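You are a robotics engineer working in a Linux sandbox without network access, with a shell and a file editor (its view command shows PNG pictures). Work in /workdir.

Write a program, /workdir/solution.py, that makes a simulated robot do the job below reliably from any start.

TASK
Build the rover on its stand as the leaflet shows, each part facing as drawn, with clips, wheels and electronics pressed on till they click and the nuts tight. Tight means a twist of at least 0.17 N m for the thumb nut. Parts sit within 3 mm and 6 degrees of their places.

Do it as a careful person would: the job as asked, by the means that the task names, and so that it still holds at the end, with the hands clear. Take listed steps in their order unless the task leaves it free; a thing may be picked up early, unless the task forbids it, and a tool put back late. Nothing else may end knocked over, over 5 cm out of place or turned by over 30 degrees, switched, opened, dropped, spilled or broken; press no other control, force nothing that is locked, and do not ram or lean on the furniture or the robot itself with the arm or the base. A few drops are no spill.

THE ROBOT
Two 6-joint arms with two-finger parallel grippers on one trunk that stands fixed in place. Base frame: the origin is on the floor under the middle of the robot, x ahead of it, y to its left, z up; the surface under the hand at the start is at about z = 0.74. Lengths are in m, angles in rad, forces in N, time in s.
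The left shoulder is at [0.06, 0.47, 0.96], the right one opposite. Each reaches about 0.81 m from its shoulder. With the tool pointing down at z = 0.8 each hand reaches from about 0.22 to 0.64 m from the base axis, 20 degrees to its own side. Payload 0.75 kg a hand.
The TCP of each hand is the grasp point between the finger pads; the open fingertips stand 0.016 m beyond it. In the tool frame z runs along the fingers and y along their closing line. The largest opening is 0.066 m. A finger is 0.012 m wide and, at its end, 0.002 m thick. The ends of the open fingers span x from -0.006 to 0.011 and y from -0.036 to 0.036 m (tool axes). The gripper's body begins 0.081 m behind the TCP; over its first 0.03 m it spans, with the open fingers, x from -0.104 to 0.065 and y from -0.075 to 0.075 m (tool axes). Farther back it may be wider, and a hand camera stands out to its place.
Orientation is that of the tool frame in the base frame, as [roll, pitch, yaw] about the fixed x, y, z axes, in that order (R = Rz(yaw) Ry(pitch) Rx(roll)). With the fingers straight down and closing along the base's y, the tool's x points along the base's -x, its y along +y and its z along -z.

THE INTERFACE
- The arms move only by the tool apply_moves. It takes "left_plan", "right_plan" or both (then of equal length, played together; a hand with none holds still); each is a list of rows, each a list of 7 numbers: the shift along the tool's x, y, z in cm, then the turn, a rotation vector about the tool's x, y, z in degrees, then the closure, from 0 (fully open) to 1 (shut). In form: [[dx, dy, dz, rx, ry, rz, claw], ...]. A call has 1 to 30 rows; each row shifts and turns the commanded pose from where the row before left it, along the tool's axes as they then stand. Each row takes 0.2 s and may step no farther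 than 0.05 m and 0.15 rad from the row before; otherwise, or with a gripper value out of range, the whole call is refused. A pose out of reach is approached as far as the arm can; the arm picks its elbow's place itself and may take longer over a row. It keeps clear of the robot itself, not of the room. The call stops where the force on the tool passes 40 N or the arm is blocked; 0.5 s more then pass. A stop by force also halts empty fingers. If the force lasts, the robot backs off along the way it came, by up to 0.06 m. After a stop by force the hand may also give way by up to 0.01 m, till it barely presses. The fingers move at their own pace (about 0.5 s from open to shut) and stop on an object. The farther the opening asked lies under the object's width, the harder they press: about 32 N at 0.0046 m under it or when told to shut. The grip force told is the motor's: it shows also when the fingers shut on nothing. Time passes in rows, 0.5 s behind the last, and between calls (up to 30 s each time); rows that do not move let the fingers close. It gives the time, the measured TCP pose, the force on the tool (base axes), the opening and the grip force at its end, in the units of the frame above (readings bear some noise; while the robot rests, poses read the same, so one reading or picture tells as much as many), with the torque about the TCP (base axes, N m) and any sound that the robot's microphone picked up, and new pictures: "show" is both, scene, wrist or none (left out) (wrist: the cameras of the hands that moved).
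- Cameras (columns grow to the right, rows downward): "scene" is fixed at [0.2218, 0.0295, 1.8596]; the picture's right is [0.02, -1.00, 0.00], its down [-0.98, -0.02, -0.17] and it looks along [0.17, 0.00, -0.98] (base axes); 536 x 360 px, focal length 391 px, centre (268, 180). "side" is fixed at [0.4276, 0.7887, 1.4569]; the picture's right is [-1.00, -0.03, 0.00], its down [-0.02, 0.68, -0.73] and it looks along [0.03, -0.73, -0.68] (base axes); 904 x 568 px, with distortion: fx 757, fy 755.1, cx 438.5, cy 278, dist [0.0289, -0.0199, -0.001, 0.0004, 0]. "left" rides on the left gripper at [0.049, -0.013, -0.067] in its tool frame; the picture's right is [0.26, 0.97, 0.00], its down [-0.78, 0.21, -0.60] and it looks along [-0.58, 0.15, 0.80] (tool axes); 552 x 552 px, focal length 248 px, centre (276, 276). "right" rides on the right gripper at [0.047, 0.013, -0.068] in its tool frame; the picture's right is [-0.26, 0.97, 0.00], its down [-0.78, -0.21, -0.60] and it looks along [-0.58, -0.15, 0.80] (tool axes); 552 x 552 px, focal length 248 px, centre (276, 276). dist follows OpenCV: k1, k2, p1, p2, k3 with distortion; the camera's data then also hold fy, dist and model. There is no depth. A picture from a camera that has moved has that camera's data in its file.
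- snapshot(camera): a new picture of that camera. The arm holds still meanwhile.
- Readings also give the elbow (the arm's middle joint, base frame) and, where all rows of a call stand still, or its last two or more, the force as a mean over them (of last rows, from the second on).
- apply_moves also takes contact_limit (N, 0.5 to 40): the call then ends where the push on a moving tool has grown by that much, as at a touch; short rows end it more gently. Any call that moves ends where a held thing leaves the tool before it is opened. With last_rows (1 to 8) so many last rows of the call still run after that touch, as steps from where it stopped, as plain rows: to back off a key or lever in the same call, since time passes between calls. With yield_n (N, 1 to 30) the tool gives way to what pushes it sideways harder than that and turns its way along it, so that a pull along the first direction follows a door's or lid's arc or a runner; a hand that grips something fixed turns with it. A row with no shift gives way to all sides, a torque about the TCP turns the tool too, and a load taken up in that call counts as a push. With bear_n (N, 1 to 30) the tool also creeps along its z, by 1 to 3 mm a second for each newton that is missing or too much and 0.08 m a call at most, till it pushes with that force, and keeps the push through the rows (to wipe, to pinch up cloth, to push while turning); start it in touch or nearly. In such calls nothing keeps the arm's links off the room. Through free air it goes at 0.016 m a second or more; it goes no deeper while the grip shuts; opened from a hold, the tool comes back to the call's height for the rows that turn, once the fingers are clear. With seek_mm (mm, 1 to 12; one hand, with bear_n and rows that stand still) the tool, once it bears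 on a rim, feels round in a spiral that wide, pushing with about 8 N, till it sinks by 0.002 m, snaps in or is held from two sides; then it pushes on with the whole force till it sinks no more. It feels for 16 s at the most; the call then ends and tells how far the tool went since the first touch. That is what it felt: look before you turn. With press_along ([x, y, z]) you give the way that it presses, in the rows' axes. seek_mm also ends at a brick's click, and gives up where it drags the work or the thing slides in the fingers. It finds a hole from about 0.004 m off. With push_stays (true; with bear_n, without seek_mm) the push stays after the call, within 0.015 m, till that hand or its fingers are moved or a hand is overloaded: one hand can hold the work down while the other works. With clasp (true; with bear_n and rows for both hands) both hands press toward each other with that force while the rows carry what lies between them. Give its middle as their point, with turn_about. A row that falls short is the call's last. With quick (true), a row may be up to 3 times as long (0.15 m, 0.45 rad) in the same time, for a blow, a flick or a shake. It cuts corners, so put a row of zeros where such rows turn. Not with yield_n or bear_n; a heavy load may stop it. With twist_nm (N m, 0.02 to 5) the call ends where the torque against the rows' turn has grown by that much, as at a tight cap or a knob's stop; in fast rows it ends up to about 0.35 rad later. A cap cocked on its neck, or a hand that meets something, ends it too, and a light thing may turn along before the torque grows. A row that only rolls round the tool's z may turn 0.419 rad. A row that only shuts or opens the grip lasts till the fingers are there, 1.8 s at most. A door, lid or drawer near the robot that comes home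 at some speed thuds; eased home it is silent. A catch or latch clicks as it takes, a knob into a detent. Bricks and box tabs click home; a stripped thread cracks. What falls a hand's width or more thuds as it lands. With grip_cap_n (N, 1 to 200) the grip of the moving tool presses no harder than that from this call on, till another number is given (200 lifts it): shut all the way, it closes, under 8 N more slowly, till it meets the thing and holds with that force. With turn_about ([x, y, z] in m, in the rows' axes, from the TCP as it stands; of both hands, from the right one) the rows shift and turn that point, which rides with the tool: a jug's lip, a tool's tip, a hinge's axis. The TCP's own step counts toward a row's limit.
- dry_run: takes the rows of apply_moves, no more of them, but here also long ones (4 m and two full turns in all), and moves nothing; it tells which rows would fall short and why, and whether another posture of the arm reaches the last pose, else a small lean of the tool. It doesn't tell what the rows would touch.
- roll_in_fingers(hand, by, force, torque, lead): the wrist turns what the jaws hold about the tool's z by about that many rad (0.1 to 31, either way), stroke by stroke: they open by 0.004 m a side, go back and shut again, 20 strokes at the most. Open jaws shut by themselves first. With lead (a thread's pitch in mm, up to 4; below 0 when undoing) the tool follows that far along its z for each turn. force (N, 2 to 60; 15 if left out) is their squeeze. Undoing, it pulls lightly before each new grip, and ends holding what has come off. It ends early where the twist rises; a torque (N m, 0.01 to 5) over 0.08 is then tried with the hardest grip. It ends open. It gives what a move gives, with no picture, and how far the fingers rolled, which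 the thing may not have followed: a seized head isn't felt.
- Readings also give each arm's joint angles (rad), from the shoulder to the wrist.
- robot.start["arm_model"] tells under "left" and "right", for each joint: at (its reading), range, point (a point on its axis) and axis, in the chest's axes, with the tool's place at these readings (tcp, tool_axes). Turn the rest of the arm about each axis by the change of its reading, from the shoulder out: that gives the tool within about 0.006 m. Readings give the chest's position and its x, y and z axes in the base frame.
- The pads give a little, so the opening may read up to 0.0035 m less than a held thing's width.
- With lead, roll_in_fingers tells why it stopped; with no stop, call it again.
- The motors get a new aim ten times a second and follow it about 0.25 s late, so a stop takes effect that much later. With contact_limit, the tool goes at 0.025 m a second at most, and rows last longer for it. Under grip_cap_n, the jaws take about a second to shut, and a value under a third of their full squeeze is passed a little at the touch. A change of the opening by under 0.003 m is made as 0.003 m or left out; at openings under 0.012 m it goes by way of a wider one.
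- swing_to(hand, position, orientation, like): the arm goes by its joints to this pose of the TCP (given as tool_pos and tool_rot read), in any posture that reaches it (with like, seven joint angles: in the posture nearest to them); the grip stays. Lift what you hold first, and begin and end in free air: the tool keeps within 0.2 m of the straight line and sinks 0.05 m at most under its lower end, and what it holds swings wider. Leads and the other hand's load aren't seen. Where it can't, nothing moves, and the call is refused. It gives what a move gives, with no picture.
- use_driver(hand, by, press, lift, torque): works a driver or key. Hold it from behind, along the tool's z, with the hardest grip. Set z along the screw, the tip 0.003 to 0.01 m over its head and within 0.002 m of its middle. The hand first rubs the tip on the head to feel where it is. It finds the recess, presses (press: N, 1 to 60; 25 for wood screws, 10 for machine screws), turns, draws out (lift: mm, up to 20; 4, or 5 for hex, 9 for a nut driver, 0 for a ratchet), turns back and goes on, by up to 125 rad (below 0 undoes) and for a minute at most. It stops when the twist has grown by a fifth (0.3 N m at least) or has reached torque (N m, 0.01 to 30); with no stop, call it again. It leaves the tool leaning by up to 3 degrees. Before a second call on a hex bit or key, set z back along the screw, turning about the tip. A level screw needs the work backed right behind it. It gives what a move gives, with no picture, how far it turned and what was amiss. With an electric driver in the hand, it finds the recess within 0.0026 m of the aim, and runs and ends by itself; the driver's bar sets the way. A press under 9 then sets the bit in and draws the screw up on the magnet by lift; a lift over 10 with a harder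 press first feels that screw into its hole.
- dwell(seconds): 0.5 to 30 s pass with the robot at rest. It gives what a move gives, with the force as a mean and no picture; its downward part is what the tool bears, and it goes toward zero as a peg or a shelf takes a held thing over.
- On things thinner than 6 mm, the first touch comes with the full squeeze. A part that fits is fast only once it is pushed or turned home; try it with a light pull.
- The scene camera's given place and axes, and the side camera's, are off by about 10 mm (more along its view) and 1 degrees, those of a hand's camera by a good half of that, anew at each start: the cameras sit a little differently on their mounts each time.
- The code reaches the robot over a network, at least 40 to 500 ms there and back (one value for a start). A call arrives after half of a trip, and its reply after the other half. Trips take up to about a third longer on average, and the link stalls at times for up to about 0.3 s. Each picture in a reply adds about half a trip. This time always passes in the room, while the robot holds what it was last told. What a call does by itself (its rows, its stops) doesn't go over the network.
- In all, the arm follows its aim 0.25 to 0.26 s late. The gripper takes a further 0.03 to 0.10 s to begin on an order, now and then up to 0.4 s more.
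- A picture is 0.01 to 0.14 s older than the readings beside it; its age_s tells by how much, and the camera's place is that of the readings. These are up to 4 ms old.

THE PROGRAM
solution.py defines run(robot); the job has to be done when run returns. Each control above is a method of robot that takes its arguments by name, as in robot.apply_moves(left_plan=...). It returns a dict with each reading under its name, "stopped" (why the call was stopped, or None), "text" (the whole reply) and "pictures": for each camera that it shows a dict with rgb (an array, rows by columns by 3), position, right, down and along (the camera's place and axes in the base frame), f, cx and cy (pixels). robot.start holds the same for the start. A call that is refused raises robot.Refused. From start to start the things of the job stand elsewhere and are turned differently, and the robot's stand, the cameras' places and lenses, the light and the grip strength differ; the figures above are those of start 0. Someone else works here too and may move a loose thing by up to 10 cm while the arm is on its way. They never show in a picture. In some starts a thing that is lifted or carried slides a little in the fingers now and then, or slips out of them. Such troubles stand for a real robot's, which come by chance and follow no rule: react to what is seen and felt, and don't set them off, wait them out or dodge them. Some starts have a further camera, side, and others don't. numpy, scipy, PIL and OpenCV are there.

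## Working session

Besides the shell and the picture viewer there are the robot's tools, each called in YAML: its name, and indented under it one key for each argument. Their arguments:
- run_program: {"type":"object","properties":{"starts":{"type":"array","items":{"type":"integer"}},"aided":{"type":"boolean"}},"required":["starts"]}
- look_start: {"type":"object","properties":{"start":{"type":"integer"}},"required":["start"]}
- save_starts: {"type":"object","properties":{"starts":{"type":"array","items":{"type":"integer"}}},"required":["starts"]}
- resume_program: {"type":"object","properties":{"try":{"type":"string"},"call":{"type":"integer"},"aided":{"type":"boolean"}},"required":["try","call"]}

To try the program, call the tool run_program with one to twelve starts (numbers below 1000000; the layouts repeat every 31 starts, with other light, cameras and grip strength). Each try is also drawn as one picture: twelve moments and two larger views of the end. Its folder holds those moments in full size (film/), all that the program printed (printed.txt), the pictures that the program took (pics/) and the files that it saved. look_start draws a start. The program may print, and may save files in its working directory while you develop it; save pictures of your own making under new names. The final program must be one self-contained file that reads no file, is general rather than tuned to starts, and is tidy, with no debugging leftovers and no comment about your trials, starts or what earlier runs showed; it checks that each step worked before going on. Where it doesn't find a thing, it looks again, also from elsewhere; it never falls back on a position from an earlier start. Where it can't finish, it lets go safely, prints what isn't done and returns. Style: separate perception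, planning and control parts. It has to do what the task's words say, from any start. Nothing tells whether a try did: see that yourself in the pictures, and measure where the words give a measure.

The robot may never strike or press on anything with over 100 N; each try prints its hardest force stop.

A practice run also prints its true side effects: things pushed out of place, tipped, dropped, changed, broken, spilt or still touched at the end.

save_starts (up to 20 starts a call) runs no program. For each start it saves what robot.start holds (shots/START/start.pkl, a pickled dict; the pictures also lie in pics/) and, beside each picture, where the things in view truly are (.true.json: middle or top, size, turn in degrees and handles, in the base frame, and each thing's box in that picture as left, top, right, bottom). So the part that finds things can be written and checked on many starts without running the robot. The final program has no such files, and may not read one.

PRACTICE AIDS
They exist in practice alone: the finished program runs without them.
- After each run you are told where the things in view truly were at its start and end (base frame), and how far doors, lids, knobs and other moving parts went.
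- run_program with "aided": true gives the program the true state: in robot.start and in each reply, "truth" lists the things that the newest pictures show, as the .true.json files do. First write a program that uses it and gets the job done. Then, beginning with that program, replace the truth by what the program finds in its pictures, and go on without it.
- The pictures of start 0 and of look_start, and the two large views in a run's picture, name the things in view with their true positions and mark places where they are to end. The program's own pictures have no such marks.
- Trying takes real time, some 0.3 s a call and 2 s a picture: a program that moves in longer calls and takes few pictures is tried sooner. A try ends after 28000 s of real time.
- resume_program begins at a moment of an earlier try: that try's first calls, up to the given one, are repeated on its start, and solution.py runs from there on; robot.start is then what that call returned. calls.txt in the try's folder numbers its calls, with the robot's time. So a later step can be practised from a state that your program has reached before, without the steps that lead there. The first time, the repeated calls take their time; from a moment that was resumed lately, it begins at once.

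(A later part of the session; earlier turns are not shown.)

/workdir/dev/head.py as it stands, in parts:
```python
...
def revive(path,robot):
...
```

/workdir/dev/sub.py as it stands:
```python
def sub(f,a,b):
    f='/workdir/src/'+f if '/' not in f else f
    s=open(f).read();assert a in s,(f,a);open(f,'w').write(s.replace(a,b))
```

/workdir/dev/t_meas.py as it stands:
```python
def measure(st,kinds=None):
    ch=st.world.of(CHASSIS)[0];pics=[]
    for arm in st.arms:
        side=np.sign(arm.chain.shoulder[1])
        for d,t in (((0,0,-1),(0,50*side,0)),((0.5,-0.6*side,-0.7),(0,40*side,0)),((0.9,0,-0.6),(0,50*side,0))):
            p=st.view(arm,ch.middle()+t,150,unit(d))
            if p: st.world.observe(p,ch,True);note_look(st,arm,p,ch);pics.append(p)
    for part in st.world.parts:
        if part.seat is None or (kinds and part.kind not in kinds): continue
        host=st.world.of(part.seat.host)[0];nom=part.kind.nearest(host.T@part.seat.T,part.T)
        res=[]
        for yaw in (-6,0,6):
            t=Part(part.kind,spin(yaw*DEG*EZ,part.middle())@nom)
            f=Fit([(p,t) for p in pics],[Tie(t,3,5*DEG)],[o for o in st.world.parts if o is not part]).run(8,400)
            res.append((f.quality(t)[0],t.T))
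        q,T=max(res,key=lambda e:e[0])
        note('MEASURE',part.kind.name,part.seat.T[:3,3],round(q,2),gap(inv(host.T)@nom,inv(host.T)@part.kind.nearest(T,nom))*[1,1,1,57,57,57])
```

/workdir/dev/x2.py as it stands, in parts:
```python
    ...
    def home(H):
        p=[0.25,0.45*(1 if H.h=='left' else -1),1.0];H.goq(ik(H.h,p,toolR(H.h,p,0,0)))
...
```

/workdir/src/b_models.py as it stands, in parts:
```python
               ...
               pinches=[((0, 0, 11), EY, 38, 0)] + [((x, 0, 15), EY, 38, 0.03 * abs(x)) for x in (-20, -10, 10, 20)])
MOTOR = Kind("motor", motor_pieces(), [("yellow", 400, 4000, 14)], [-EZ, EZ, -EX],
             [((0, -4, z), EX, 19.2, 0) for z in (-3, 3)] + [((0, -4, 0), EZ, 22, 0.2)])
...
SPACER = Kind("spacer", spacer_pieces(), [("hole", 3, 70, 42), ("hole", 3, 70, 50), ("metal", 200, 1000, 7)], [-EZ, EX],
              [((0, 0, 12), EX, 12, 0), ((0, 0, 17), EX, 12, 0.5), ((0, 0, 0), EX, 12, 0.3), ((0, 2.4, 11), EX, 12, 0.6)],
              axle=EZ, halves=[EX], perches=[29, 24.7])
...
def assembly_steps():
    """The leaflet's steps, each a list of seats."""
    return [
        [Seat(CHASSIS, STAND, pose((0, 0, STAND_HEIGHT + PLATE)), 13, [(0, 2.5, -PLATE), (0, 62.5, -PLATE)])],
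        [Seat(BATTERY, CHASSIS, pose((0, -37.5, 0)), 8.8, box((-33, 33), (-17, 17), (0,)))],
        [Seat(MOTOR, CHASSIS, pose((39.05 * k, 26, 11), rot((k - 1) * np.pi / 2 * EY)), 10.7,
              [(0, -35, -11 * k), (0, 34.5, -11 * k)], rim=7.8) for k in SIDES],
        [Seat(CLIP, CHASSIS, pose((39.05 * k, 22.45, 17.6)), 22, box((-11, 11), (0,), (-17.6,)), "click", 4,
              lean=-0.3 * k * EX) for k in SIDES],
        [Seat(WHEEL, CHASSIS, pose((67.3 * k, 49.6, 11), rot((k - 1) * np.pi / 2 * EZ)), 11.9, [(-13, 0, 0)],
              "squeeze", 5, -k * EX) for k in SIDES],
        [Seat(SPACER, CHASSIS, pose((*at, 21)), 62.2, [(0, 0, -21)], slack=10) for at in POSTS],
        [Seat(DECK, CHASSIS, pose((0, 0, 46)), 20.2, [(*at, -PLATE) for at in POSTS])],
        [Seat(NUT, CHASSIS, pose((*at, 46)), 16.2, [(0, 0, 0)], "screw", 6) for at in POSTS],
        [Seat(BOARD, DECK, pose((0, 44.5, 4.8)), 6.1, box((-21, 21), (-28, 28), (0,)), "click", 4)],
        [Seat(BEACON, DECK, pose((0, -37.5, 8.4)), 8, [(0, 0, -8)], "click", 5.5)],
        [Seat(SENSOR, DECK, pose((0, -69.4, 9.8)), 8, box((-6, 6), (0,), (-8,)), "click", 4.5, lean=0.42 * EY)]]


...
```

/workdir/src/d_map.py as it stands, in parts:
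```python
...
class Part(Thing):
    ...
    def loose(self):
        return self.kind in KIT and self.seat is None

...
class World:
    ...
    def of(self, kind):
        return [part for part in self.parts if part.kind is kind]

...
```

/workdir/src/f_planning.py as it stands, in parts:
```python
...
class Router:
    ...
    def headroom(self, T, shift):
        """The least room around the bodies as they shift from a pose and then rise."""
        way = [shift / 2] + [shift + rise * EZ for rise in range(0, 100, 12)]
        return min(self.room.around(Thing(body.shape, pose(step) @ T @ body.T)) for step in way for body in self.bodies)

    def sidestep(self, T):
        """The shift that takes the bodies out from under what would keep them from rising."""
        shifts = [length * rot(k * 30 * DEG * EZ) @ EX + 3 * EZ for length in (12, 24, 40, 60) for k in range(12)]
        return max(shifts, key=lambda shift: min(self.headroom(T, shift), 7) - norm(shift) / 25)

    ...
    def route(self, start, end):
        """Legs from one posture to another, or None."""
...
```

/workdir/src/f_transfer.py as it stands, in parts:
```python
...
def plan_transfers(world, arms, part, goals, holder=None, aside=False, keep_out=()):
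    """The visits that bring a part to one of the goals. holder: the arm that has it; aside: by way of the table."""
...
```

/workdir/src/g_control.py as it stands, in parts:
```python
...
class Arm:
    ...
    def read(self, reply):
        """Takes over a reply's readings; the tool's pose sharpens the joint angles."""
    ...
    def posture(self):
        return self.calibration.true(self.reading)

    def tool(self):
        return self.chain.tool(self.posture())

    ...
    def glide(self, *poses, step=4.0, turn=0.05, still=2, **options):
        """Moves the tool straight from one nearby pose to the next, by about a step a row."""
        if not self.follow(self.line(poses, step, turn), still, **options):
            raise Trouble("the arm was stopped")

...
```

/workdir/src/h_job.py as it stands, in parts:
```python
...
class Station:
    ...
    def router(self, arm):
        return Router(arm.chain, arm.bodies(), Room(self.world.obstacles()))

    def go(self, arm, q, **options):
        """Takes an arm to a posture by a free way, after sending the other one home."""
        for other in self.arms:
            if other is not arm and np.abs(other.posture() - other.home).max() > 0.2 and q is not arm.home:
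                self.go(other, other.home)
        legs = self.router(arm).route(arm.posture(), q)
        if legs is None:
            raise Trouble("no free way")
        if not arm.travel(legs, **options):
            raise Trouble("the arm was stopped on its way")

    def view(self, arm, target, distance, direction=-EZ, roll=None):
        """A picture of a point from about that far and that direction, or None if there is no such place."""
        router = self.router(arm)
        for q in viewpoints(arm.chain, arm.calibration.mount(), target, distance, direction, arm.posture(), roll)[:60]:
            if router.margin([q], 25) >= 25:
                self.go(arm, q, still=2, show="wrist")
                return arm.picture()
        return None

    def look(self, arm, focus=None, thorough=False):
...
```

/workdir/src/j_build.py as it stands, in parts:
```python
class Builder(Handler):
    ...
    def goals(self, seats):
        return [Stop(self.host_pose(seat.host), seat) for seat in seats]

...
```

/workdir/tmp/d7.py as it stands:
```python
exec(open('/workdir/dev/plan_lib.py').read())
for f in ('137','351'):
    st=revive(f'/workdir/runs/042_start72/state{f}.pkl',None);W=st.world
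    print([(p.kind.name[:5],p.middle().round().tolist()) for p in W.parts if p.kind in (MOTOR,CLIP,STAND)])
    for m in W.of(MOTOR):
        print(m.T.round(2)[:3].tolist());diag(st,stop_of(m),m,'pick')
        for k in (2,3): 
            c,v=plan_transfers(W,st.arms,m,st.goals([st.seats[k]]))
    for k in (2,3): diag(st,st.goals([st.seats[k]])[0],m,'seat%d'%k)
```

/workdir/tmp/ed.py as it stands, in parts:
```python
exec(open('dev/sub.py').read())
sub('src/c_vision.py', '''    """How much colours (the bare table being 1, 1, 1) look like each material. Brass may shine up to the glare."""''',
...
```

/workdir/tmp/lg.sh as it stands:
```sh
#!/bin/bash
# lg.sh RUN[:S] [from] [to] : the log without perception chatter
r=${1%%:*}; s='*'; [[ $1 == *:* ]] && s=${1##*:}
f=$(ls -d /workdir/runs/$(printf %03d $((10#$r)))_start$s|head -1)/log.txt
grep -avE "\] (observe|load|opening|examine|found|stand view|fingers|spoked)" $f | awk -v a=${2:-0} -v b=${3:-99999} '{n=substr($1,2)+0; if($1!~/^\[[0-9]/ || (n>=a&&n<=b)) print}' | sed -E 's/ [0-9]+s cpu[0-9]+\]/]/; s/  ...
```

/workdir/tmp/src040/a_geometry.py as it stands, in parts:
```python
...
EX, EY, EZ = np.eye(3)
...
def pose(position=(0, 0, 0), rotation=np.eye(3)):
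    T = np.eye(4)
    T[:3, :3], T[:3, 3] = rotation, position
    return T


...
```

```bash
cd /workdir; tmp/lg.sh 42:90 880 990 | tail -60; tail -5 runs/042_start90/printed.txt
```

```text
[882] reached [-1.17 0.84 -1.51]
[883] settle 0.12 [-0.41 1.9 -0.04 -0.19 -0.03 -0.42] pinch at [ 3.61 0.58 13.65]
[884] LOAD UNSEEN
[895] TROUBLE no spacer could be brought to its seat
[955] plan spacer inf
[955] plan spacer inf
[964] TROUBLE no spacer could be brought to its seat
[964] plan spacer inf
[971] pinpoint spacer 0.38 15.2
[975] reached [-0.52 0.66 -1.91]
[978] TROUBLE the spacer is not properly between the fingers
[978] TROUBLE no free way
[978] TROUBLE no free way
[978] TROUBLE no free way
[978] TROUBLE no free way
[978] TROUBLE no free way
[978] TROUBLE no free way
[978] TROUBLE no free way
[978] Traceback (most recent call last):
 File "solution.py", line 2984, in run
 measure(st)
 ~~~~~~~^^^^
 File "solution.py", line 2966, in measure
 p=st.view(arm,ch.middle()+t,150,unit(d))
 File "solution.py", line 2198, in view
 self.go(arm, q, still=2, show="wrist")
 ~~~~~~~^^^^^^^^^^^^^^^^^^^^^^^^^^^^^^^
 File "solution.py", line 2189, in go
 raise Trouble("no free way")
<run_path>.Trouble: no free way

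Trouble: no free way
Trouble: no free way
Trouble: no free way
Not done: spacer, spacer, upper deck, thumb nut, thumb nut, thumb nut, thumb nut, board, beacon, sensor
FAILED
```

```bash
cd /workdir; cat dev/head.py; cat dev/t_full.py; cat build.sh; cat dev/plan_lib.py
```

```text
import pickle as _pickle, os as _os, time as _time, sys as _sys, traceback as _tb
np.set_printoptions(precision=2,suppress=True,linewidth=220)
_LOG=[None];_CALLS=[0];_T0=_time.process_time();_SIM=[0]
def note(*a):
    s=f'[{_CALLS[0]} {_SIM[0]:.0f}s cpu{_time.process_time()-_T0:.0f}] '+' '.join(str(x) for x in a)
    if _LOG[0]: _LOG[0].write(s+'\n');_LOG[0].flush()
    else: print(s)
_MOVES=[]
def note_move(arm,q,way): _MOVES.append((_CALLS[0],arm.hand,q,way,arm.reading,arm.command,arm.force,arm.trim.copy()))
class Recorder:
    def __init__(s,robot):
        s.robot=robot;s.start=robot.start;s.Refused=robot.Refused;s.f=open('tape.pkl','wb');s.dump('start',{},robot.start)
    def dump(s,name,k,r):
        r=dict(r)
        if name!='start' and r.get('pictures'): r['pictures']={c:{a:(cv2.imencode('.png',b)[1] if a=='rgb' else b) for a,b in p.items()} for c,p in r['pictures'].items()}
        _pickle.dump((_CALLS[0],name,k,r),s.f);s.f.flush()
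    def __getattr__(s,name):
        def call(**k):
            _CALLS[0]+=1
            r=getattr(s.robot,name)(**k);_SIM[0]=r.get('time_s',_SIM[0]);s.dump(name,k,r);return r
        return call
def read_tape(path):
    out=[]
    with open(path,'rb') as f:
        while True:
            try: out.append(_pickle.load(f))
            except (EOFError,_pickle.UnpicklingError): return out
def unpack(r):
    r=dict(r)
    if r.get('pictures'): r['pictures']={c:{a:(cv2.imdecode(b,1) if a=='rgb' and b.ndim<3 else b) for a,b in p.items()} for c,p in r['pictures'].items()}
    return r
class Replay:
    class Refused(Exception): pass
    class End(BaseException): pass
    def __init__(s,path,at=None):
        s.tape=read_tape(path+'/tape.pkl');s.start=s.tape[0][3];s.k=0
        if at is not None: s.k=[t[0] for t in s.tape].index(at)
    def __getattr__(s,name):
        def call(**k):
            s.k+=1
            if s.k>=len(s.tape): raise s.End()
            n,nm,kk,r=s.tape[s.k];_CALLS[0]=n;_SIM[0]=r.get('time_s',_SIM[0])
            assert nm==name,(n,nm,name)
            return unpack(r)
        return call
class _P(_pickle.Pickler):
    def persistent_id(s,o):
        if isinstance(o,(Recorder,Replay)): return ('robot',)
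        if isinstance(o,Kind): return ('kind',o.name)
        if isinstance(o,type) and globals().get(o.__name__) is o and o.__module__==Kind.__module__: return ('class',o.__name__)
        if isinstance(o,Shape):
            for k in globals().values():
                if isinstance(k,Kind):
                    if k.shape is o: return ('shape',k.name)
                    if k.body is o: return ('body',k.name)
    def reducer_override(s,o):
        if type(o).__module__==Kind.__module__ and not isinstance(o,type) and hasattr(o,'__dict__') and globals().get(type(o).__name__) is type(o):
            import copyreg
            return copyreg._reconstructor,(type(o),object,None),o.__dict__
        return NotImplemented
def save_state(o,path):
    with open(path,'wb') as f: _P(f).dump((_CALLS[0],o))
def load_state(path,robot=None):
    kinds={k.name:k for k in globals().values() if isinstance(k,Kind)}
    class U(_pickle.Unpickler):
        def persistent_load(s,p):
            return robot if p[0]=='robot' else globals()[p[1]] if p[0]=='class' else kinds[p[1]] if p[0]=='kind' else getattr(kinds[p[1]],p[0])
    n,o=U(open(path,'rb')).load();_CALLS[0]=n;return o
def note_look(st,arm,picture,focus):
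    if not _LOG[0]: return
    _os.makedirs('looks',exist_ok=True)
    things=[Part(p.kind,p.T) for p in st.world.parts if picture.share_seen(p)>0.1 and norm(p.middle()-picture.T[:3,3])<350]
    if arm.held: things.append(Part(arm.held.kind,picture.T@inv(arm.calibration.mount())@arm.held.T))
    save_state((picture.T,picture.f,picture.centre,arm.hand,picture.opening,arm.calibration.mount(),things,arm.held is not None),f'looks/{_CALLS[0]}.pkl')
def checkpoint(st):
    if _LOG[0]: save_state(st,f'state{_CALLS[0]}.pkl');note('checkpoint',sum(st.filled(s) for s in st.seats))
def revive(path,robot):
    st=load_state(path,robot);st.__class__=Builder;old=getattr(st,'seats',[]);st.seats=[x for step in assembly_steps() for x in step]
    st.__dict__.setdefault('clearings',collections.Counter());st.__dict__.setdefault('searches',0);st.world.__dict__.setdefault('around_deck',[]);st.prepared=True;st.retired=False
    for p in st.world.parts+[s.part for s in st.world.sightings]:
        p.__dict__.setdefault('levels',None);p.__dict__.setdefault('checked',False);p.__dict__.setdefault('absences',0);p.__dict__.setdefault('turned',0);p.__dict__.setdefault('fast',p.seat is not None)
        if p.seat is not None and p.seat not in st.seats: p.seat=min([x for x in st.seats if x.kind is p.kind],key=lambda x:norm((x.T-p.seat.T)[:3,3]))
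    for a in st.arms:
        c=a.calibration
        for k,v in dict(aim=a.reading,bias=np.zeros(3),sounds='',failures=[]).items(): a.__dict__.setdefault(k,v)
        if not hasattr(a,'told'): a.restart(a.command,True)
        if a.bias.ndim==1: a.bias=np.eye(4)
        if not hasattr(c,'local'): c.local,c.local_doubt,c.locality=np.zeros(6),np.diag(c.LOCAL_SPREAD**2),np.zeros(6)
    return st
def run(robot):
    _LOG[0]=open('log.txt','w');robot=Recorder(robot)
    st=Builder(robot)
    try:
        st.work()
        if st.world.of(CHASSIS) and st.world.of(CHASSIS)[0].seat and not st.holder():
            measure(st)
            for a in st.arms: st.go(a,a.home)
    except Exception: note(_tb.format_exc());print('FAILED')
#!/bin/bash
# build.sh TAIL  -> dev build ; build.sh -> final build
cd /workdir
if [ -n "$1" ]; then cat src/*.py dev/head.py "$@" > solution.py; else cat src/*.py | grep -v '  #D$' > solution.py; fi
python3 -c "import ast;ast.parse(open('solution.py').read())"
exec(open('/workdir/dev/lib.py').read())
import collections
def stock(s):
    fs=sorted(glob.glob(f'/workdir/stocks/{s}.pkl'))
    st=load_state(fs[0]) if fs else load_state(f'/workdir/tmp/found{s}.pkl')[0]
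    st.__class__=Builder;st.seats=[x for step in assembly_steps() for x in step];W=st.world;st.clearings=collections.Counter();W.__dict__.setdefault("around_deck",[])
    for p in W.parts: p.seat=None;p.part=None;p.levels=None;p.absences=0;p.fast=False
    for p in W.clutter: p.part=None
    for a in st.arms:
        c=a.calibration;a.held=None;a.failures=[];a.chain=c.chain=Chain(a.chain.shoulder)
        if not hasattr(c,'local'): c.local,c.local_doubt,c.locality=np.zeros(6),np.diag(c.LOCAL_SPREAD**2),np.zeros(6)
    W.clutter[0]=Thing(trunk_shape(),np.eye(4))
    if not fs: W.table=np.vstack([p.middle() for p in W.parts if p.kind is not LEAFLET]+[apply(W.of(LEAFLET)[0].T,[(0,-200,0),(0,200,0)])])
    return st
def diag(st,stop,part,name):
    K=part.kind;W=st.world
    holds=[(a,g) for a in st.arms for g in grasps_of(K)];room=Room(W.obstacles(part))
    tr=Transfers(K,holds,stop,[],[stop],room,room);c=tr.cost[0];out=collections.defaultdict(collections.Counter)
    for y,h in zip(*np.nonzero(np.isfinite(c))):
        a,g=holds[h];T=stop.poses(K)[0][y]@g.T;sh=gripper_shape(a.hand,g.opening)
        why={(o.part.kind.name if o.part else 'clutter') for r in (0,18,45) for o,d in room.within(Thing(sh,pose(r*EZ)@T),1)}
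        if height_over_table(Thing(sh,T))<0.7: why.add('table')
        t=angle_between(T[:3,2],-EZ)/DEG*(-1 if T[2,0]>0 else 1)
        out[a.hand[0],round(g.width),int(round(t/10)*10)][','.join(sorted(w[:5] for w in why)) or 'OK']+=1
    print('   ',name,stop.T[:3,3].round(),'up',stop.T[2,:3].round(1),' '.join(f"{k[0]}w{k[1]}t{k[2]}:"+('OK%d'%v['OK'] if 'OK' in v else '/'.join(list(v)[:2])) for k,v in sorted(out.items())))
```

```bash
cd /workdir; cat tmp/lk.py | head -40; ls runs/042_start90/looks | sort -n | tail -8; rm -f tmp/a.png; python3 tmp/lk.py 42:90 883,971,973 "(0,0,552,552,1,3)"
```

```text
# lk.py RUN CALL[,CALL..] [x0,y0,x1,y1,scale,cols] : pictures of a run with the model's edges
exec(open('/workdir/dev/lib.py').read())
ra=sys.argv[1].split(':');run=glob.glob('/workdir/runs/%03d_start%s'%(int(ra[0]),ra[1] if len(ra)>1 else '*'))[0];calls=[int(c) for c in sys.argv[2].split(',')]
x0,y0,x1,y1,sc,cols=eval(sys.argv[3]) if len(sys.argv)>3 else (0,0,552,552,1,3)
plain=len(sys.argv)>4
tape={t[0]:t for t in read_tape(run+'/tape.pkl')};ims=[]
for c in calls:
    pics=unpack(tape[c][3]).get('pictures')
    if not pics: print('no picture',c);continue
    data=list(pics.values())[0];im=cv2.resize(data['rgb'][y0:y1,x0:x1,::-1],None,fx=sc,fy=sc,interpolation=cv2.INTER_CUBIC)
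    f=f'{run}/looks/{c}.pkl'
    if os.path.exists(f) and not plain:
        T,ff,cen,hand,op,mount,things,held=load_state(f);p=Picture(data);p.T=T
        fing=Thing(finger_shape(op),T@inv(mount))
        for k,t in enumerate(things+[fing]):
            o=Outline(p,t,things+[fing])
            for q in (p.project(o.points())+.5-[x0,y0])*sc-.5:
                cv2.circle(im,tuple((q*16).astype(int)),9,(255,0,255) if t is fing else (0,255,255) if held and k==len(things)-1 else (0,255,0),-1,cv2.LINE_AA,4)
    cv2.putText(im,str(c),(5,20),0,0.7,(0,0,255),2);ims.append(im)
if os.path.exists('/workdir/tmp/a.png'): os.remove('/workdir/tmp/a.png')
while len(ims)%cols and len(ims)>cols: ims.append(0*ims[0])
cv2.imwrite('/workdir/tmp/a.png',np.vstack([np.hstack(ims[k:k+cols]) for k in range(0,len(ims),cols)]))
854.pkl
855.pkl
860.pkl
878.pkl
879.pkl
884.pkl
971.pkl
972.pkl
no picture 973
```

```bash
cd /workdir; rm -f tmp/a.png; python3 tmp/lk.py 42:90 878,879,884,971,972,976 "(0,0,552,552,1,3)"
```

```text
(no output)
```

View /workdir/tmp/a.png

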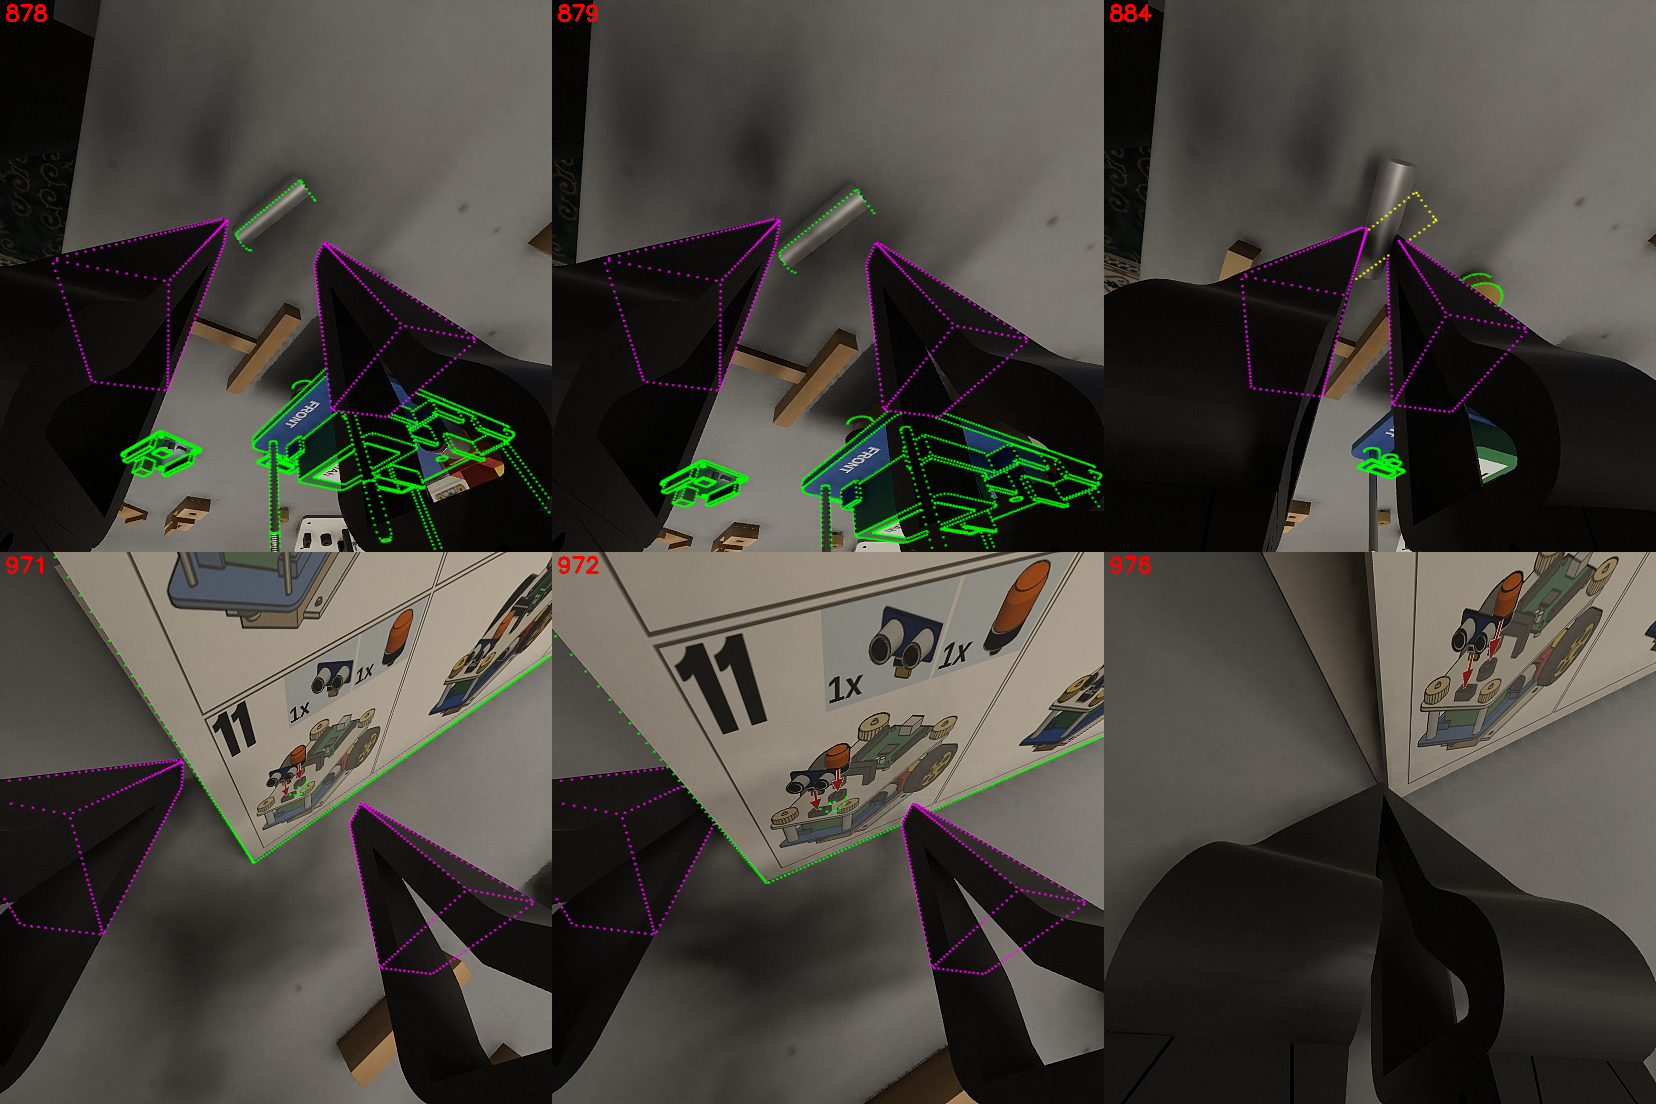

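```bash
cd /workdir; cat tmp/d5.py; python3 - <<'E'
exec(open('dev/sub.py').read())
sub('src/h_job.py','''        legs = self.router(arm).route(arm.posture(), q)
        if legs is None:
''','''        router = self.router(arm)
        legs = router.route(arm.posture(), q)
        if legs is None and router.headroom(arm.tool(), 0 * EZ) < 3:
            arm.glide(pose(router.sidestep(arm.tool())) @ arm.tool())
            legs = router.route(arm.posture(), q)
        if legs is None:
''')
sub('src/h_job.py','''"""Takes an arm to a posture by a free way, after sending the other one home."""''','''"""Takes an arm to a posture by a free way, after sending the other one home. A hemmed-in hand steps aside first."""''')
sub('src/b_models.py','[("yellow", 400, 4000, 14)], [-EZ, EZ, -EX],','[("yellow", 400, 4000, 14)], [-EZ, EZ, -EX, EY],')
E
export OMP_NUM_THREADS=1 OPENBLAS_NUM_THREADS=1; (time timeout 500 python3 tmp/d7.py 2>&1 | grep -v "^    " | cut -c1-250) > tmp/o7.txt 2>&1 & (time timeout 500 python3 tmp/d5.py 2>&1 | cut -c1-300) > tmp/o5.txt 2>&1; wait; cat tmp/o7.txt tmp/o5.txt
```

```text
exec(open('/workdir/dev/plan_lib.py').read())
for path in ('042_start70/state461','042_start65/state156'):
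    st=revive(f'/workdir/runs/{path}.pkl',None)
    for p in st.world.of(SPACER):
        if p.loose():
            diag(st,stop_of(p),p,'spacer')
            print([(o.part.kind.name if o.part else 'clutter',round(d)) for o,d in Room(st.world.obstacles(p)).within(p.solid(),29)])
[('stand', [443.0, -49.0, 766.0]), ('motor', [303.0, -167.0, 750.0]), ('motor', [270.0, 40.0, 750.0]), ('clip', [470.0, 46.0, 747.0]), ('clip', [254.0, -46.0, 747.0])]
[[-0.52, 0.85, 0.01, 307.47], [-0.85, -0.52, -0.0, -160.16], [0.0, -0.01, 1.0, 750.36]]
[137 0s cpu2] plan motor 10.0 | r w19 [ 307. -160.  750.] tilt 40  | r w19 [ 462. -358.  774.] tilt 50  | r w19 [ 462. -358.  774.] tilt 55  | r w19 [454. -11. 794.] tilt 35 
[137 0s cpu2] plan motor 3.9 | r w19 [ 307. -160.  750.] tilt 0  | r w19 [455. -89. 794.] tilt 0 
[[0.52, 0.85, -0.0, 265.61], [0.85, -0.52, 0.0, 32.72], [0.0, -0.0, -1.0, 750.18]]
[137 0s cpu3] plan motor 4.0 | r w19 [266.  33. 750.] tilt 10  | r w19 [454. -11. 794.] tilt 10 
[137 0s cpu5] plan motor 12.4 | r w19 [266.  33. 750.] tilt 0  | r w19 [ 463. -350.  751.] tilt 0  | r w19 [ 463. -350.  751.] tilt 40  | r w19 [ 462. -358.  774.] tilt 50  | r w19 [ 462. -358.  774.] tilt 55  | r w19 [455. -89. 794.] tilt 35 
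[('stand', [443.0, -49.0, 766.0]), ('clip', [470.0, 46.0, 748.0]), ('clip', [255.0, -45.0, 747.0]), ('motor', [265.0, 39.0, 751.0])]
[[-0.7, 0.72, 0.0, 270.65], [-0.72, -0.7, -0.0, 45.07], [-0.0, -0.0, 1.0, 750.74]]
[351 0s cpu8] plan motor 13.1 | r w19 [271.  45. 751.] tilt 5  | r w19 [258.  85. 751.] tilt 5  | r w19 [258.  85. 751.] tilt 40  | r w19 [ 462. -358.  774.] tilt 50  | r w19 [ 462. -358.  774.] tilt 55  | r w19 [455.  -9. 795.] tilt 35 
[351 0s cpu8] plan motor 3.8 | r w19 [271.  45. 751.] tilt 0  | r w19 [456. -88. 795.] tilt 0 

real	0m9.223s
user	0m8.544s
sys	0m0.609s
    spacer [625. 366. 746.] up [-1.  -0.2 -0. ] lw12t-40:table/peg p,table lw12t-30:OK2 lw12t-20:OK3 lw12t-10:OK5 lw12t0:OK11 lw12t10:OK6 lw12t20:OK4 lw12t30:OK2 lw12t40:OK2 lw12t50:peg p,table/peg p
[('peg plate', 0)]
    spacer [342. 280. 761.] up [-0.  0.  1.] lw12t-50:OK34 lw12t-40:OK98 lw12t-30:OK181 lw12t-20:OK268 lw12t-10:OK316 lw12t0:OK322 lw12t10:OK301 lw12t20:OK238 lw12t30:OK210 lw12t40:OK150 lw12t50:OK78 lw12t60:OK13 lw12t70:clutt/batte,clutt
[]
    spacer [385. 247. 761.] up [0. 0. 1.] lw12t-50:OK40 lw12t-40:OK113 lw12t-30:OK168 lw12t-20:OK222 lw12t-10:OK263 lw12t0:OK298 lw12t10:OK273 lw12t20:OK222 lw12t30:OK161 lw12t40:OK132 lw12t50:OK65 lw12t60:OK11 lw12t70:clutt/batte,clutt
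[('chassis', 28)]
    spacer [469. -36. 745.] up [-1.  -0.2 -0. ] lw12t-40:stand,table/clip,senso,stand,table lw12t-30:stand,table/stand lw12t-20:stand,table/stand lw12t20:stand,table lw12t30:stand,table/stand lw12t40:stand,table/stand lw12t50:stand,table rw12t-40:stand,table/clip,stand,table rw12t-30:stand,table/sta
[('stand', -2)]
    spacer [390. 305. 761.] up [0. 0. 1.] lw12t-50:OK54 lw12t-40:OK142 lw12t-30:OK214 lw12t-20:OK274 lw12t-10:OK318 lw12t0:OK322 lw12t10:OK309 lw12t20:OK238 lw12t30:OK197 lw12t40:OK145 lw12t50:OK102 lw12t60:OK55 lw12t70:OK4
[]

real	0m23.715s
user	0m23.497s
sys	0m0.048s
```

```bash
cd /workdir; cat > tmp/d8.py <<'E'
exec(open('/workdir/dev/plan_lib.py').read())
st=revive(f'/workdir/runs/042_start70/state461.pkl',None)
for p in st.world.of(SPACER):
    if p.loose() and abs(p.T[2,2])<0.5:
        for k in (8,9,10,11): plan_transfers(st.world,st.arms,p,st.goals([st.seats[k]]))
E
export OMP_NUM_THREADS=1 OPENBLAS_NUM_THREADS=1; python3 tmp/d8.py | cut -c1-250; cat tmp/par.sh; time tmp/par.sh "3 8 12" 2>&1 | cut -c1-300 | tail -30
```

```text
[461 0s cpu14] plan spacer inf
[461 0s cpu21] plan spacer 10.3 | l w12 [625. 366. 746.] tilt 30  | l w12 [290.  85. 761.] tilt 60  | l w12 [290.  85. 761.] tilt 20  | l w12 [498.  42. 804.] tilt 20 
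[461 0s cpu21] plan spacer 6.4 | l w12 [625. 366. 746.] tilt 35  | l w12 [353. -39. 804.] tilt 55 
[461 0s cpu22] plan spacer 6.2 | l w12 [625. 366. 746.] tilt 35  | l w12 [353.  37. 804.] tilt 55 
#!/bin/bash
# par.sh "S list" args : plan_all on two cores
export OMP_NUM_THREADS=1 OPENBLAS_NUM_THREADS=1; cd /workdir; l="$1"; shift
echo $l | tr ' ' '\n' | xargs -P2 -I{} sh -c "python3 dev/plan_all.py {} $* > tmp/pl{}.txt 2>&1"; for s in $l; do cat tmp/pl$s.txt; done
===== 3 stand [475.   3.] missing ['spacer']
  30 transfers 16s: (motor rw19t15), (sensor rw42t20), (spacer lw12t30), (sq lw55t15 4.3), (sq rw55t15 4.2), (st r14), (st l9), (st r26), (st l26), (sensor rw45t40), (sensor lw42t36)
===== 8 stand [425.  -0.] missing ['spacer']
  32 transfers 25s: (attery rw38t0), (mb nut rw24t25), (clip rw27t10), (clip lw14t10), (sq lw55t10 4.2), (sq rw55t10 4.2), (st r15), (st l11), (st r26), (st l26), (board lw53t20), (sensor rw45t40), (sensor rw42t36)
===== 12 stand [477.  52.] missing ['spacer', 'thumb nut']
  28 transfers 13s: (clip lw27t0), (sq lw55t10 4.2), (sq rw55t30 5.0), (st r11), (st l17), (st l26), (board rw53t5), (sensor rw42t5), (sensor rw45t40), (sensor rw42t41)
real	0m30.112s
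user	0m52.377s
sys	0m3.192s
```

```bash
cd /workdir; cat src/e_finder.py; cat tmp/rf.sh
```

```text
# ======================================================================================
# Perception: finding things
# ======================================================================================

def placed(T, x, y, yaw):
    return pose((x, y, 0), rot(yaw * EZ)) @ T


def find_fixture(pictures, kind, xs, ys, yaws, others=()):
    """A large, upright thing at its likeliest place around the points of a grid, or None."""
    results, lying = [(0.1, None)], (kind.rests + kind.perches)[0]
    for picture in pictures:
        found = []
        for x, y in itertools.product(xs, ys):
            poses = [placed(lying, x, y, yaw * DEG) for yaw in yaws]
            found += match_poses(picture, kind.shape, poses, 0.6 * (xs[1] - xs[0]), others)[:1]
        for _, T in sorted(found, key=lambda entry: -entry[0])[:5]:
            part = Part(kind, T)
            fit = Fit([(picture, part)], [Tie(part, (15, 15, 3), (DEG, DEG, 0.1))], others).run(6, 300)
            quality, length = fit.quality(part)
            results.append((quality * length / (length + 30), part))
    note("fixture", kind.name, np.sort([entry[0] for entry in results])[::-1][:4])  #D
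    return max(results, key=lambda entry: entry[0])[1]


def find_leaflet(pictures):
    return find_fixture(pictures, LEAFLET, (580, 700, 820), range(-240, 241, 120), range(-28, 29, 4))


def find_stand(pictures, others):
    return find_fixture(pictures, STAND, (380, 480, 580), range(-200, 201, 100), range(-120, -59, 6), others)


def on_table(spots):
    return (np.abs(spots[..., 0] - 520) < 318) & (np.abs(spots[..., 1]) < 670)


def blobs(picture, mask, height, least, most):
    """Places over the table of the patches of a mask whose area, in square mm, lies in a range."""
    _, _, stats, middles = cv2.connectedComponentsWithStats(mask.astype(np.uint8))
    spots = picture.on_level(middles[1:], TABLE_Z + height)
    rays = spots - picture.T[:3, 3]
    depth = rays @ picture.T[:3, 2]
    area = stats[1:, 4] * (depth / picture.f) ** 2 * depth / np.linalg.norm(rays, axis=1)
    return spots[(area > least) & (area < most) & on_table(spots)]


def follow_up(picture, part, reach, others):
    """Finds a known part in a picture whose camera is only roughly known, and moves the camera to suit."""
    poses = [spin(yaw * DEG * EZ, part.middle()) @ part.T for yaw in range(-9, 10, 3)]
    poses = [pose(unit(part.middle() - picture.T[:3, 3]) * depth) @ T for T in poses for depth in (-14, 0, 14)]
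    first, results = picture.T, [(0.0, picture.T)]
    for _, T in match_poses(picture, part.shape, poses, reach, level=False)[:3]:
        picture.T = part.T @ inv(T) @ first
        fit = Fit([(picture, part)], [Tie(picture, 15, 4 * DEG)], others).run(10, 400)
        results.append((fit.quality(part)[0], picture.T))
    quality, picture.T = max(results, key=lambda entry: entry[0])
    return quality


def spoked_side(wheel, picture):
    """Above 0 if a picture shows the wheel's dark cut-outs on its +x side, or none on the other one; 1 is a clear sight."""
    a, votes = np.arange(48) * np.pi / 24, 0.0
    for side in SIDES:
        ring = apply(wheel.T, along("x", 15.8 * np.cos(a), 15.8 * np.sin(a), 12.8 * side))
        to_eye, uv = picture.T[:3, 3] - ring.mean(0), picture.project(ring)
        facing = side * wheel.T[:3, 0] @ unit(to_eye)
        if facing > 0.25 and picture.shows(uv).all():
            colours = picture.sample(uv[None])[0]
            yellow = colours[:, :2].mean(1) - colours[:, 2]
            ripple = abs(yellow @ np.exp(6j * a)) / (np.abs(yellow).sum() + 0.1)
            votes += side * min(facing / 0.4, 1) * np.clip(ripple / 0.1 - 1.2, -1, 1) * (np.percentile(yellow, 65) > 0.12)
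            note("spoked side", side, round(facing, 2), round(ripple, 2), round(np.percentile(yellow, 65), 2), round(votes, 2))  #D
    return votes


def lying_spacer(pictures, spot):
    """How clearly pictures show a spacer lying near a place, by the bright streak along its top, and that part."""
    offsets, best = np.indices((101, 101)).T - 50, (-np.inf, None)
    points = np.dstack([spot[:2] + offsets, np.full((101, 101), TABLE_Z + 11.5)])
    shown = np.array([picture.shows(picture.project(points)) for picture in pictures])
    levels = np.array([np.log(picture.sample(picture.project(points)).min(-1) + 0.1) for picture in pictures])
    level = ((levels * shown).sum(0) / (shown.sum(0) + 1e-6)).astype(np.float32)
    for yaw in range(0, 180, 3):
        turned = cv2.warpAffine(level, cv2.getRotationMatrix2D((50, 50), yaw, 1), (101, 101), borderMode=cv2.BORDER_REPLICATE)
        strip = cv2.blur(turned, (9, 3))
        streak = strip - np.maximum(np.roll(strip, 6, 0), np.roll(strip, -6, 0))
        inside = np.array([np.roll(streak, shift, 1) for shift in (-16, -8, 0, 8, 16)])
        beyond = np.maximum(np.roll(streak, 27, 1), np.roll(streak, -27, 1))
        score = ((inside.min(0) + inside.mean(0)) / 2 - np.maximum(beyond, 0))[36:65, 36:65]
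        if score.max() > best[0]:
            v, u = np.unravel_index(score.argmax(), score.shape)
            best = (score.max(), pose([*spot[:2], 0], rot(yaw * DEG * EZ)) @ pose((u - 14, v - 14, TABLE_Z + 6), rot(np.pi / 2 * EY)))
    return best[0], Part(SPACER, best[1])


class Finder:
    """Finds loose parts in a set of wrist pictures: patches of colour suggest places, models confirm them."""

    def __init__(self, world, pictures):
        self.world, self.pictures = world, pictures
        self.masks = {picture: self.classify(picture) for picture in pictures}

    @staticmethod
    def classify(picture):
        """A bit for each material that a pixel may show. Metal: all that stands out; hole: small, enclosed dark spots."""
        colours = picture.levels / picture.SCALE
        likely = likeness(colours, picture.glare) > 0.35
        likely[..., MATERIAL["black"]] &= on_table(picture.on_level(np.indices(picture.size).T, TABLE_Z))
        level = np.clip(colours.min(-1) * 128, 0, 255).astype(np.uint8)
        around = cv2.medianBlur(level, 25).astype(np.float32)
        odd = (np.abs(level - around) > 0.11 * around + 2).astype(np.uint8)
        likely[..., MATERIAL["metal"]] = cv2.morphologyEx(odd, cv2.MORPH_CLOSE, np.ones((5, 5), np.uint8))
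        grey, rims = colours.mean(-1), []
        for a in np.arange(12) * np.pi / 6:
            spoke = cv2.line(np.zeros((13, 13), np.uint8), (6, 6), (round(6 + 6 * np.cos(a)), round(6 + 6 * np.sin(a))), 1)
            rims.append(cv2.dilate(grey, spoke))
        rim = np.min(rims, axis=0)
        likely[..., MATERIAL["hole"]] = (grey < 0.8 * rim) & (rim > 0.7)
        return (likely @ (1 << np.arange(len(MATERIALS)))).astype(np.uint16)

    def unexplained(self, picture, material):
        parts = [part for part in self.world.parts if material in ("wood", "metal") or part.kind not in HOLDERS + [STAND]]
        free = (picture.hidden | picture.cover(parts, 2)) == 0
        return free & (self.masks[picture] >> MATERIAL[material] & 1 > 0)

    def seeds(self, kind):
        """Places where several pictures show a patch that could be of this kind, the likeliest first."""
        seeds = []
        for material, least, most, height in kind.clues:
            spots = np.vstack([blobs(picture, self.unexplained(picture, material), height, least, most)
                               for picture in self.pictures])
            radius, worth = (7, 2) if material == "hole" else (8 + 0.4 * kind.shape.radius, 1)
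            while len(spots):
                near = np.linalg.norm(spots[:, None] - spots, axis=-1) < radius
                group = near[near.sum(1).argmax()]
                seeds.append((1 + worth * (int(group.sum()) - 1), np.median(spots[group], axis=0)))
                spots = spots[~group]
        return sorted(seeds, key=lambda seed: -seed[0])

    def best_views(self, part, count):
        """The pictures that show a part largest and least hidden."""
        worth = []
        for picture in self.pictures:
            seen, eye = picture.share_seen(part), picture.T[:3, 3]
            if seen > 0.3:
                points = apply(part.T, part.shape.points[::len(part.shape.points) // 12])
                hits = cast([other for other in self.world.parts if other is not part], eye, unit(points - eye))[0]
                seen *= (hits > np.linalg.norm(points - eye, axis=1)).mean()
                worth.append((seen ** 2 / norm(part.middle() - eye), picture))
        worth.sort(key=lambda entry: -entry[0])
        return [picture for value, picture in worth[:count] if value > 0.25 * worth[0][0]]

    def examine(self, kind, spot):
        """The quality and the part that best explain a place."""
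        views = self.best_views(Part(kind, placed(kind.stances()[0], *spot[:2], 0)), 5)
        poses = [placed(T, *spot[:2], 0) for T in kind.stances() if kind is not SPACER or abs(T[2, 2]) > 0.5]
        guesses = []
        for picture in views[:2]:
            ranked = match_poses(picture, kind.shape, poses, 8 + 0.22 * kind.shape.radius, self.world.parts)
            for _, T in distinct(kind, ranked, 4):
                part = Part(kind, T)
                fit = Fit([(view, part) for view in views[:3]], [self.tie(part)], self.world.parts)
                fit.run(12 if kind is DECK else 5, 130)
                guesses.append((self.rating(fit, part), part.T))
        results, guesses = [(0.0, None)], distinct(kind, sorted(guesses, key=lambda entry: -entry[0]), 3)
        for (_, T), leaning in [*((guess, False) for guess in guesses), *((guess, True) for guess in guesses)]:
            if not leaning or 0.15 < max(entry[0] for entry in results) < 0.45 and kind in KIT:
                part = Part(kind, T)
                tie = Tie(part, 5, 15 * DEG) if leaning else self.tie(part)
                fit = Fit([(view, part) for view in views], [tie], self.world.parts).run(9 if leaning else 3, 400)
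                results.append((self.rating(fit, part) - 0.07 * leaning, part))
        if kind is SPACER and views:
            streak, part = lying_spacer(views, spot)
            fit = Fit([(view, part) for view in views], [Tie(part, (1, 1, 0.3), (0.01, 0.01, 0.02))], self.world.parts).run(3, 400)
            results.append((self.rating(fit, part) + streak - 0.15, part))
        note("examine", kind.name, spot, len(views), np.array([r[0] for r in results[1:]]))  #D
        return max(results, key=lambda entry: entry[0])

    @staticmethod
    def tie(part):
        if part.kind is DECK:
            return Tie(part, (5, 5, 6), (5 * DEG, 5 * DEG, 0.1))
        return Tie(part, (4, 4, 2 if part.kind is SPACER else 0.7), (0.7 * DEG, 0.7 * DEG, 0.15))

    @staticmethod
    def rating(fit, part):
        quality, length = fit.quality(part)
        return quality * length / (length + 40)

    def behind_leaflet(self, part):
        """Whether what seems to be a part can only be a drawing."""
        x, y, z = apply(inv(self.world.of(LEAFLET)[0].T), part.middle())
        return abs(y) < 210 and x > z * np.tan(LEAFLET_LEAN) - 4

    def find(self, kind, count):
        """Adds up to so many parts of a kind to the map."""
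        found, seeds = [], self.seeds(kind)
        for support, spot in seeds[:count + (2 if kind in HOLDERS else int(300 / (kind.shape.radius ** 0.5 * 5)))]:
            sure = [entry for entry in found if entry[0] > 0.5]
            if len(sure) >= count and (kind not in (BATTERY, BOARD) or support < 0.5 * sure[0][1]):
                break
            if any(norm((part.middle() - spot)[:2]) < 0.8 * kind.shape.radius for _, _, part in found):
                continue
            quality, part = self.examine(kind, spot)
            if quality > 0.4 and not self.behind_leaflet(part):
                found.append((quality, support, part))
        added = []
        for quality, _, part in sorted(found, key=lambda entry: -entry[0]):
            if len(added) < count and Room(self.world.obstacles(clutter=False)).around(part.solid()) > -3:
                note("found", kind.name, round(quality, 2), part.middle())  #D
                added.append(part)
                self.world.add(part)
        return added

    def tighten(self, parts=None, reach=4):
        """Lets all pictures correct the map and the calibrations."""
        self.world.sightings = [s for s in self.world.sightings if not any(s.reading is p.reading for p in self.pictures)]
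        for picture in self.pictures:
            picture.place()
            self.world.register(picture, reach, parts, reach / 3)
        self.world.adjust()
        for picture in self.pictures:
            picture.place()


def distinct(kind, ranked, count):
    """The first few ranked poses that differ from each other."""
    chosen = []
    for score, T in ranked:
        misses = [gap(kind.nearest(T, other), other) for _, other in chosen]
        if all(norm(miss[:3]) > 4 or norm(miss[3:]) > 25 * DEG for miss in misses):
            chosen.append((score, T))
        if len(chosen) == count:
            break
    return chosen
#!/bin/bash
export OMP_NUM_THREADS=1 OPENBLAS_NUM_THREADS=1; cd /workdir
echo $* | tr ' ' '\n' | xargs -P2 -I{} python3 dev/refind.py {} 2>&1 | tr -d "'" | cut -c1-260
```

```bash
cd /workdir; python3 - <<'E'
exec(open('dev/sub.py').read())
sub('src/b_models.py','[(0, 0, -21)], slack=10)','[(0, 0, -21)], slack=20)')
E
time tmp/rf.sh 42:65 42:70 42:72 42:66
```

```text
42:70 [[], [], []] NEW [] 32s
42:65 [[spacer2], [], []] NEW [spacer[525.  70. 745.]] 45s
42:72 [[thumb nut1], [thumb nut1]] NEW [] 45s
42:66 [[deck rest1]] NEW [] 32s
real	1m18.452s
user	2m31.698s
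sys	0m2.738s
```

```bash
cd /workdir; ./build.sh dev/t_meas.py dev/t_full.py; rm -rf tmp/src043; cp -r src tmp/src043; df -h /workdir | tail -1; du -sh runs
```

```text
/dev/vda        252G   21G   61G  26% /
18G	runs
```

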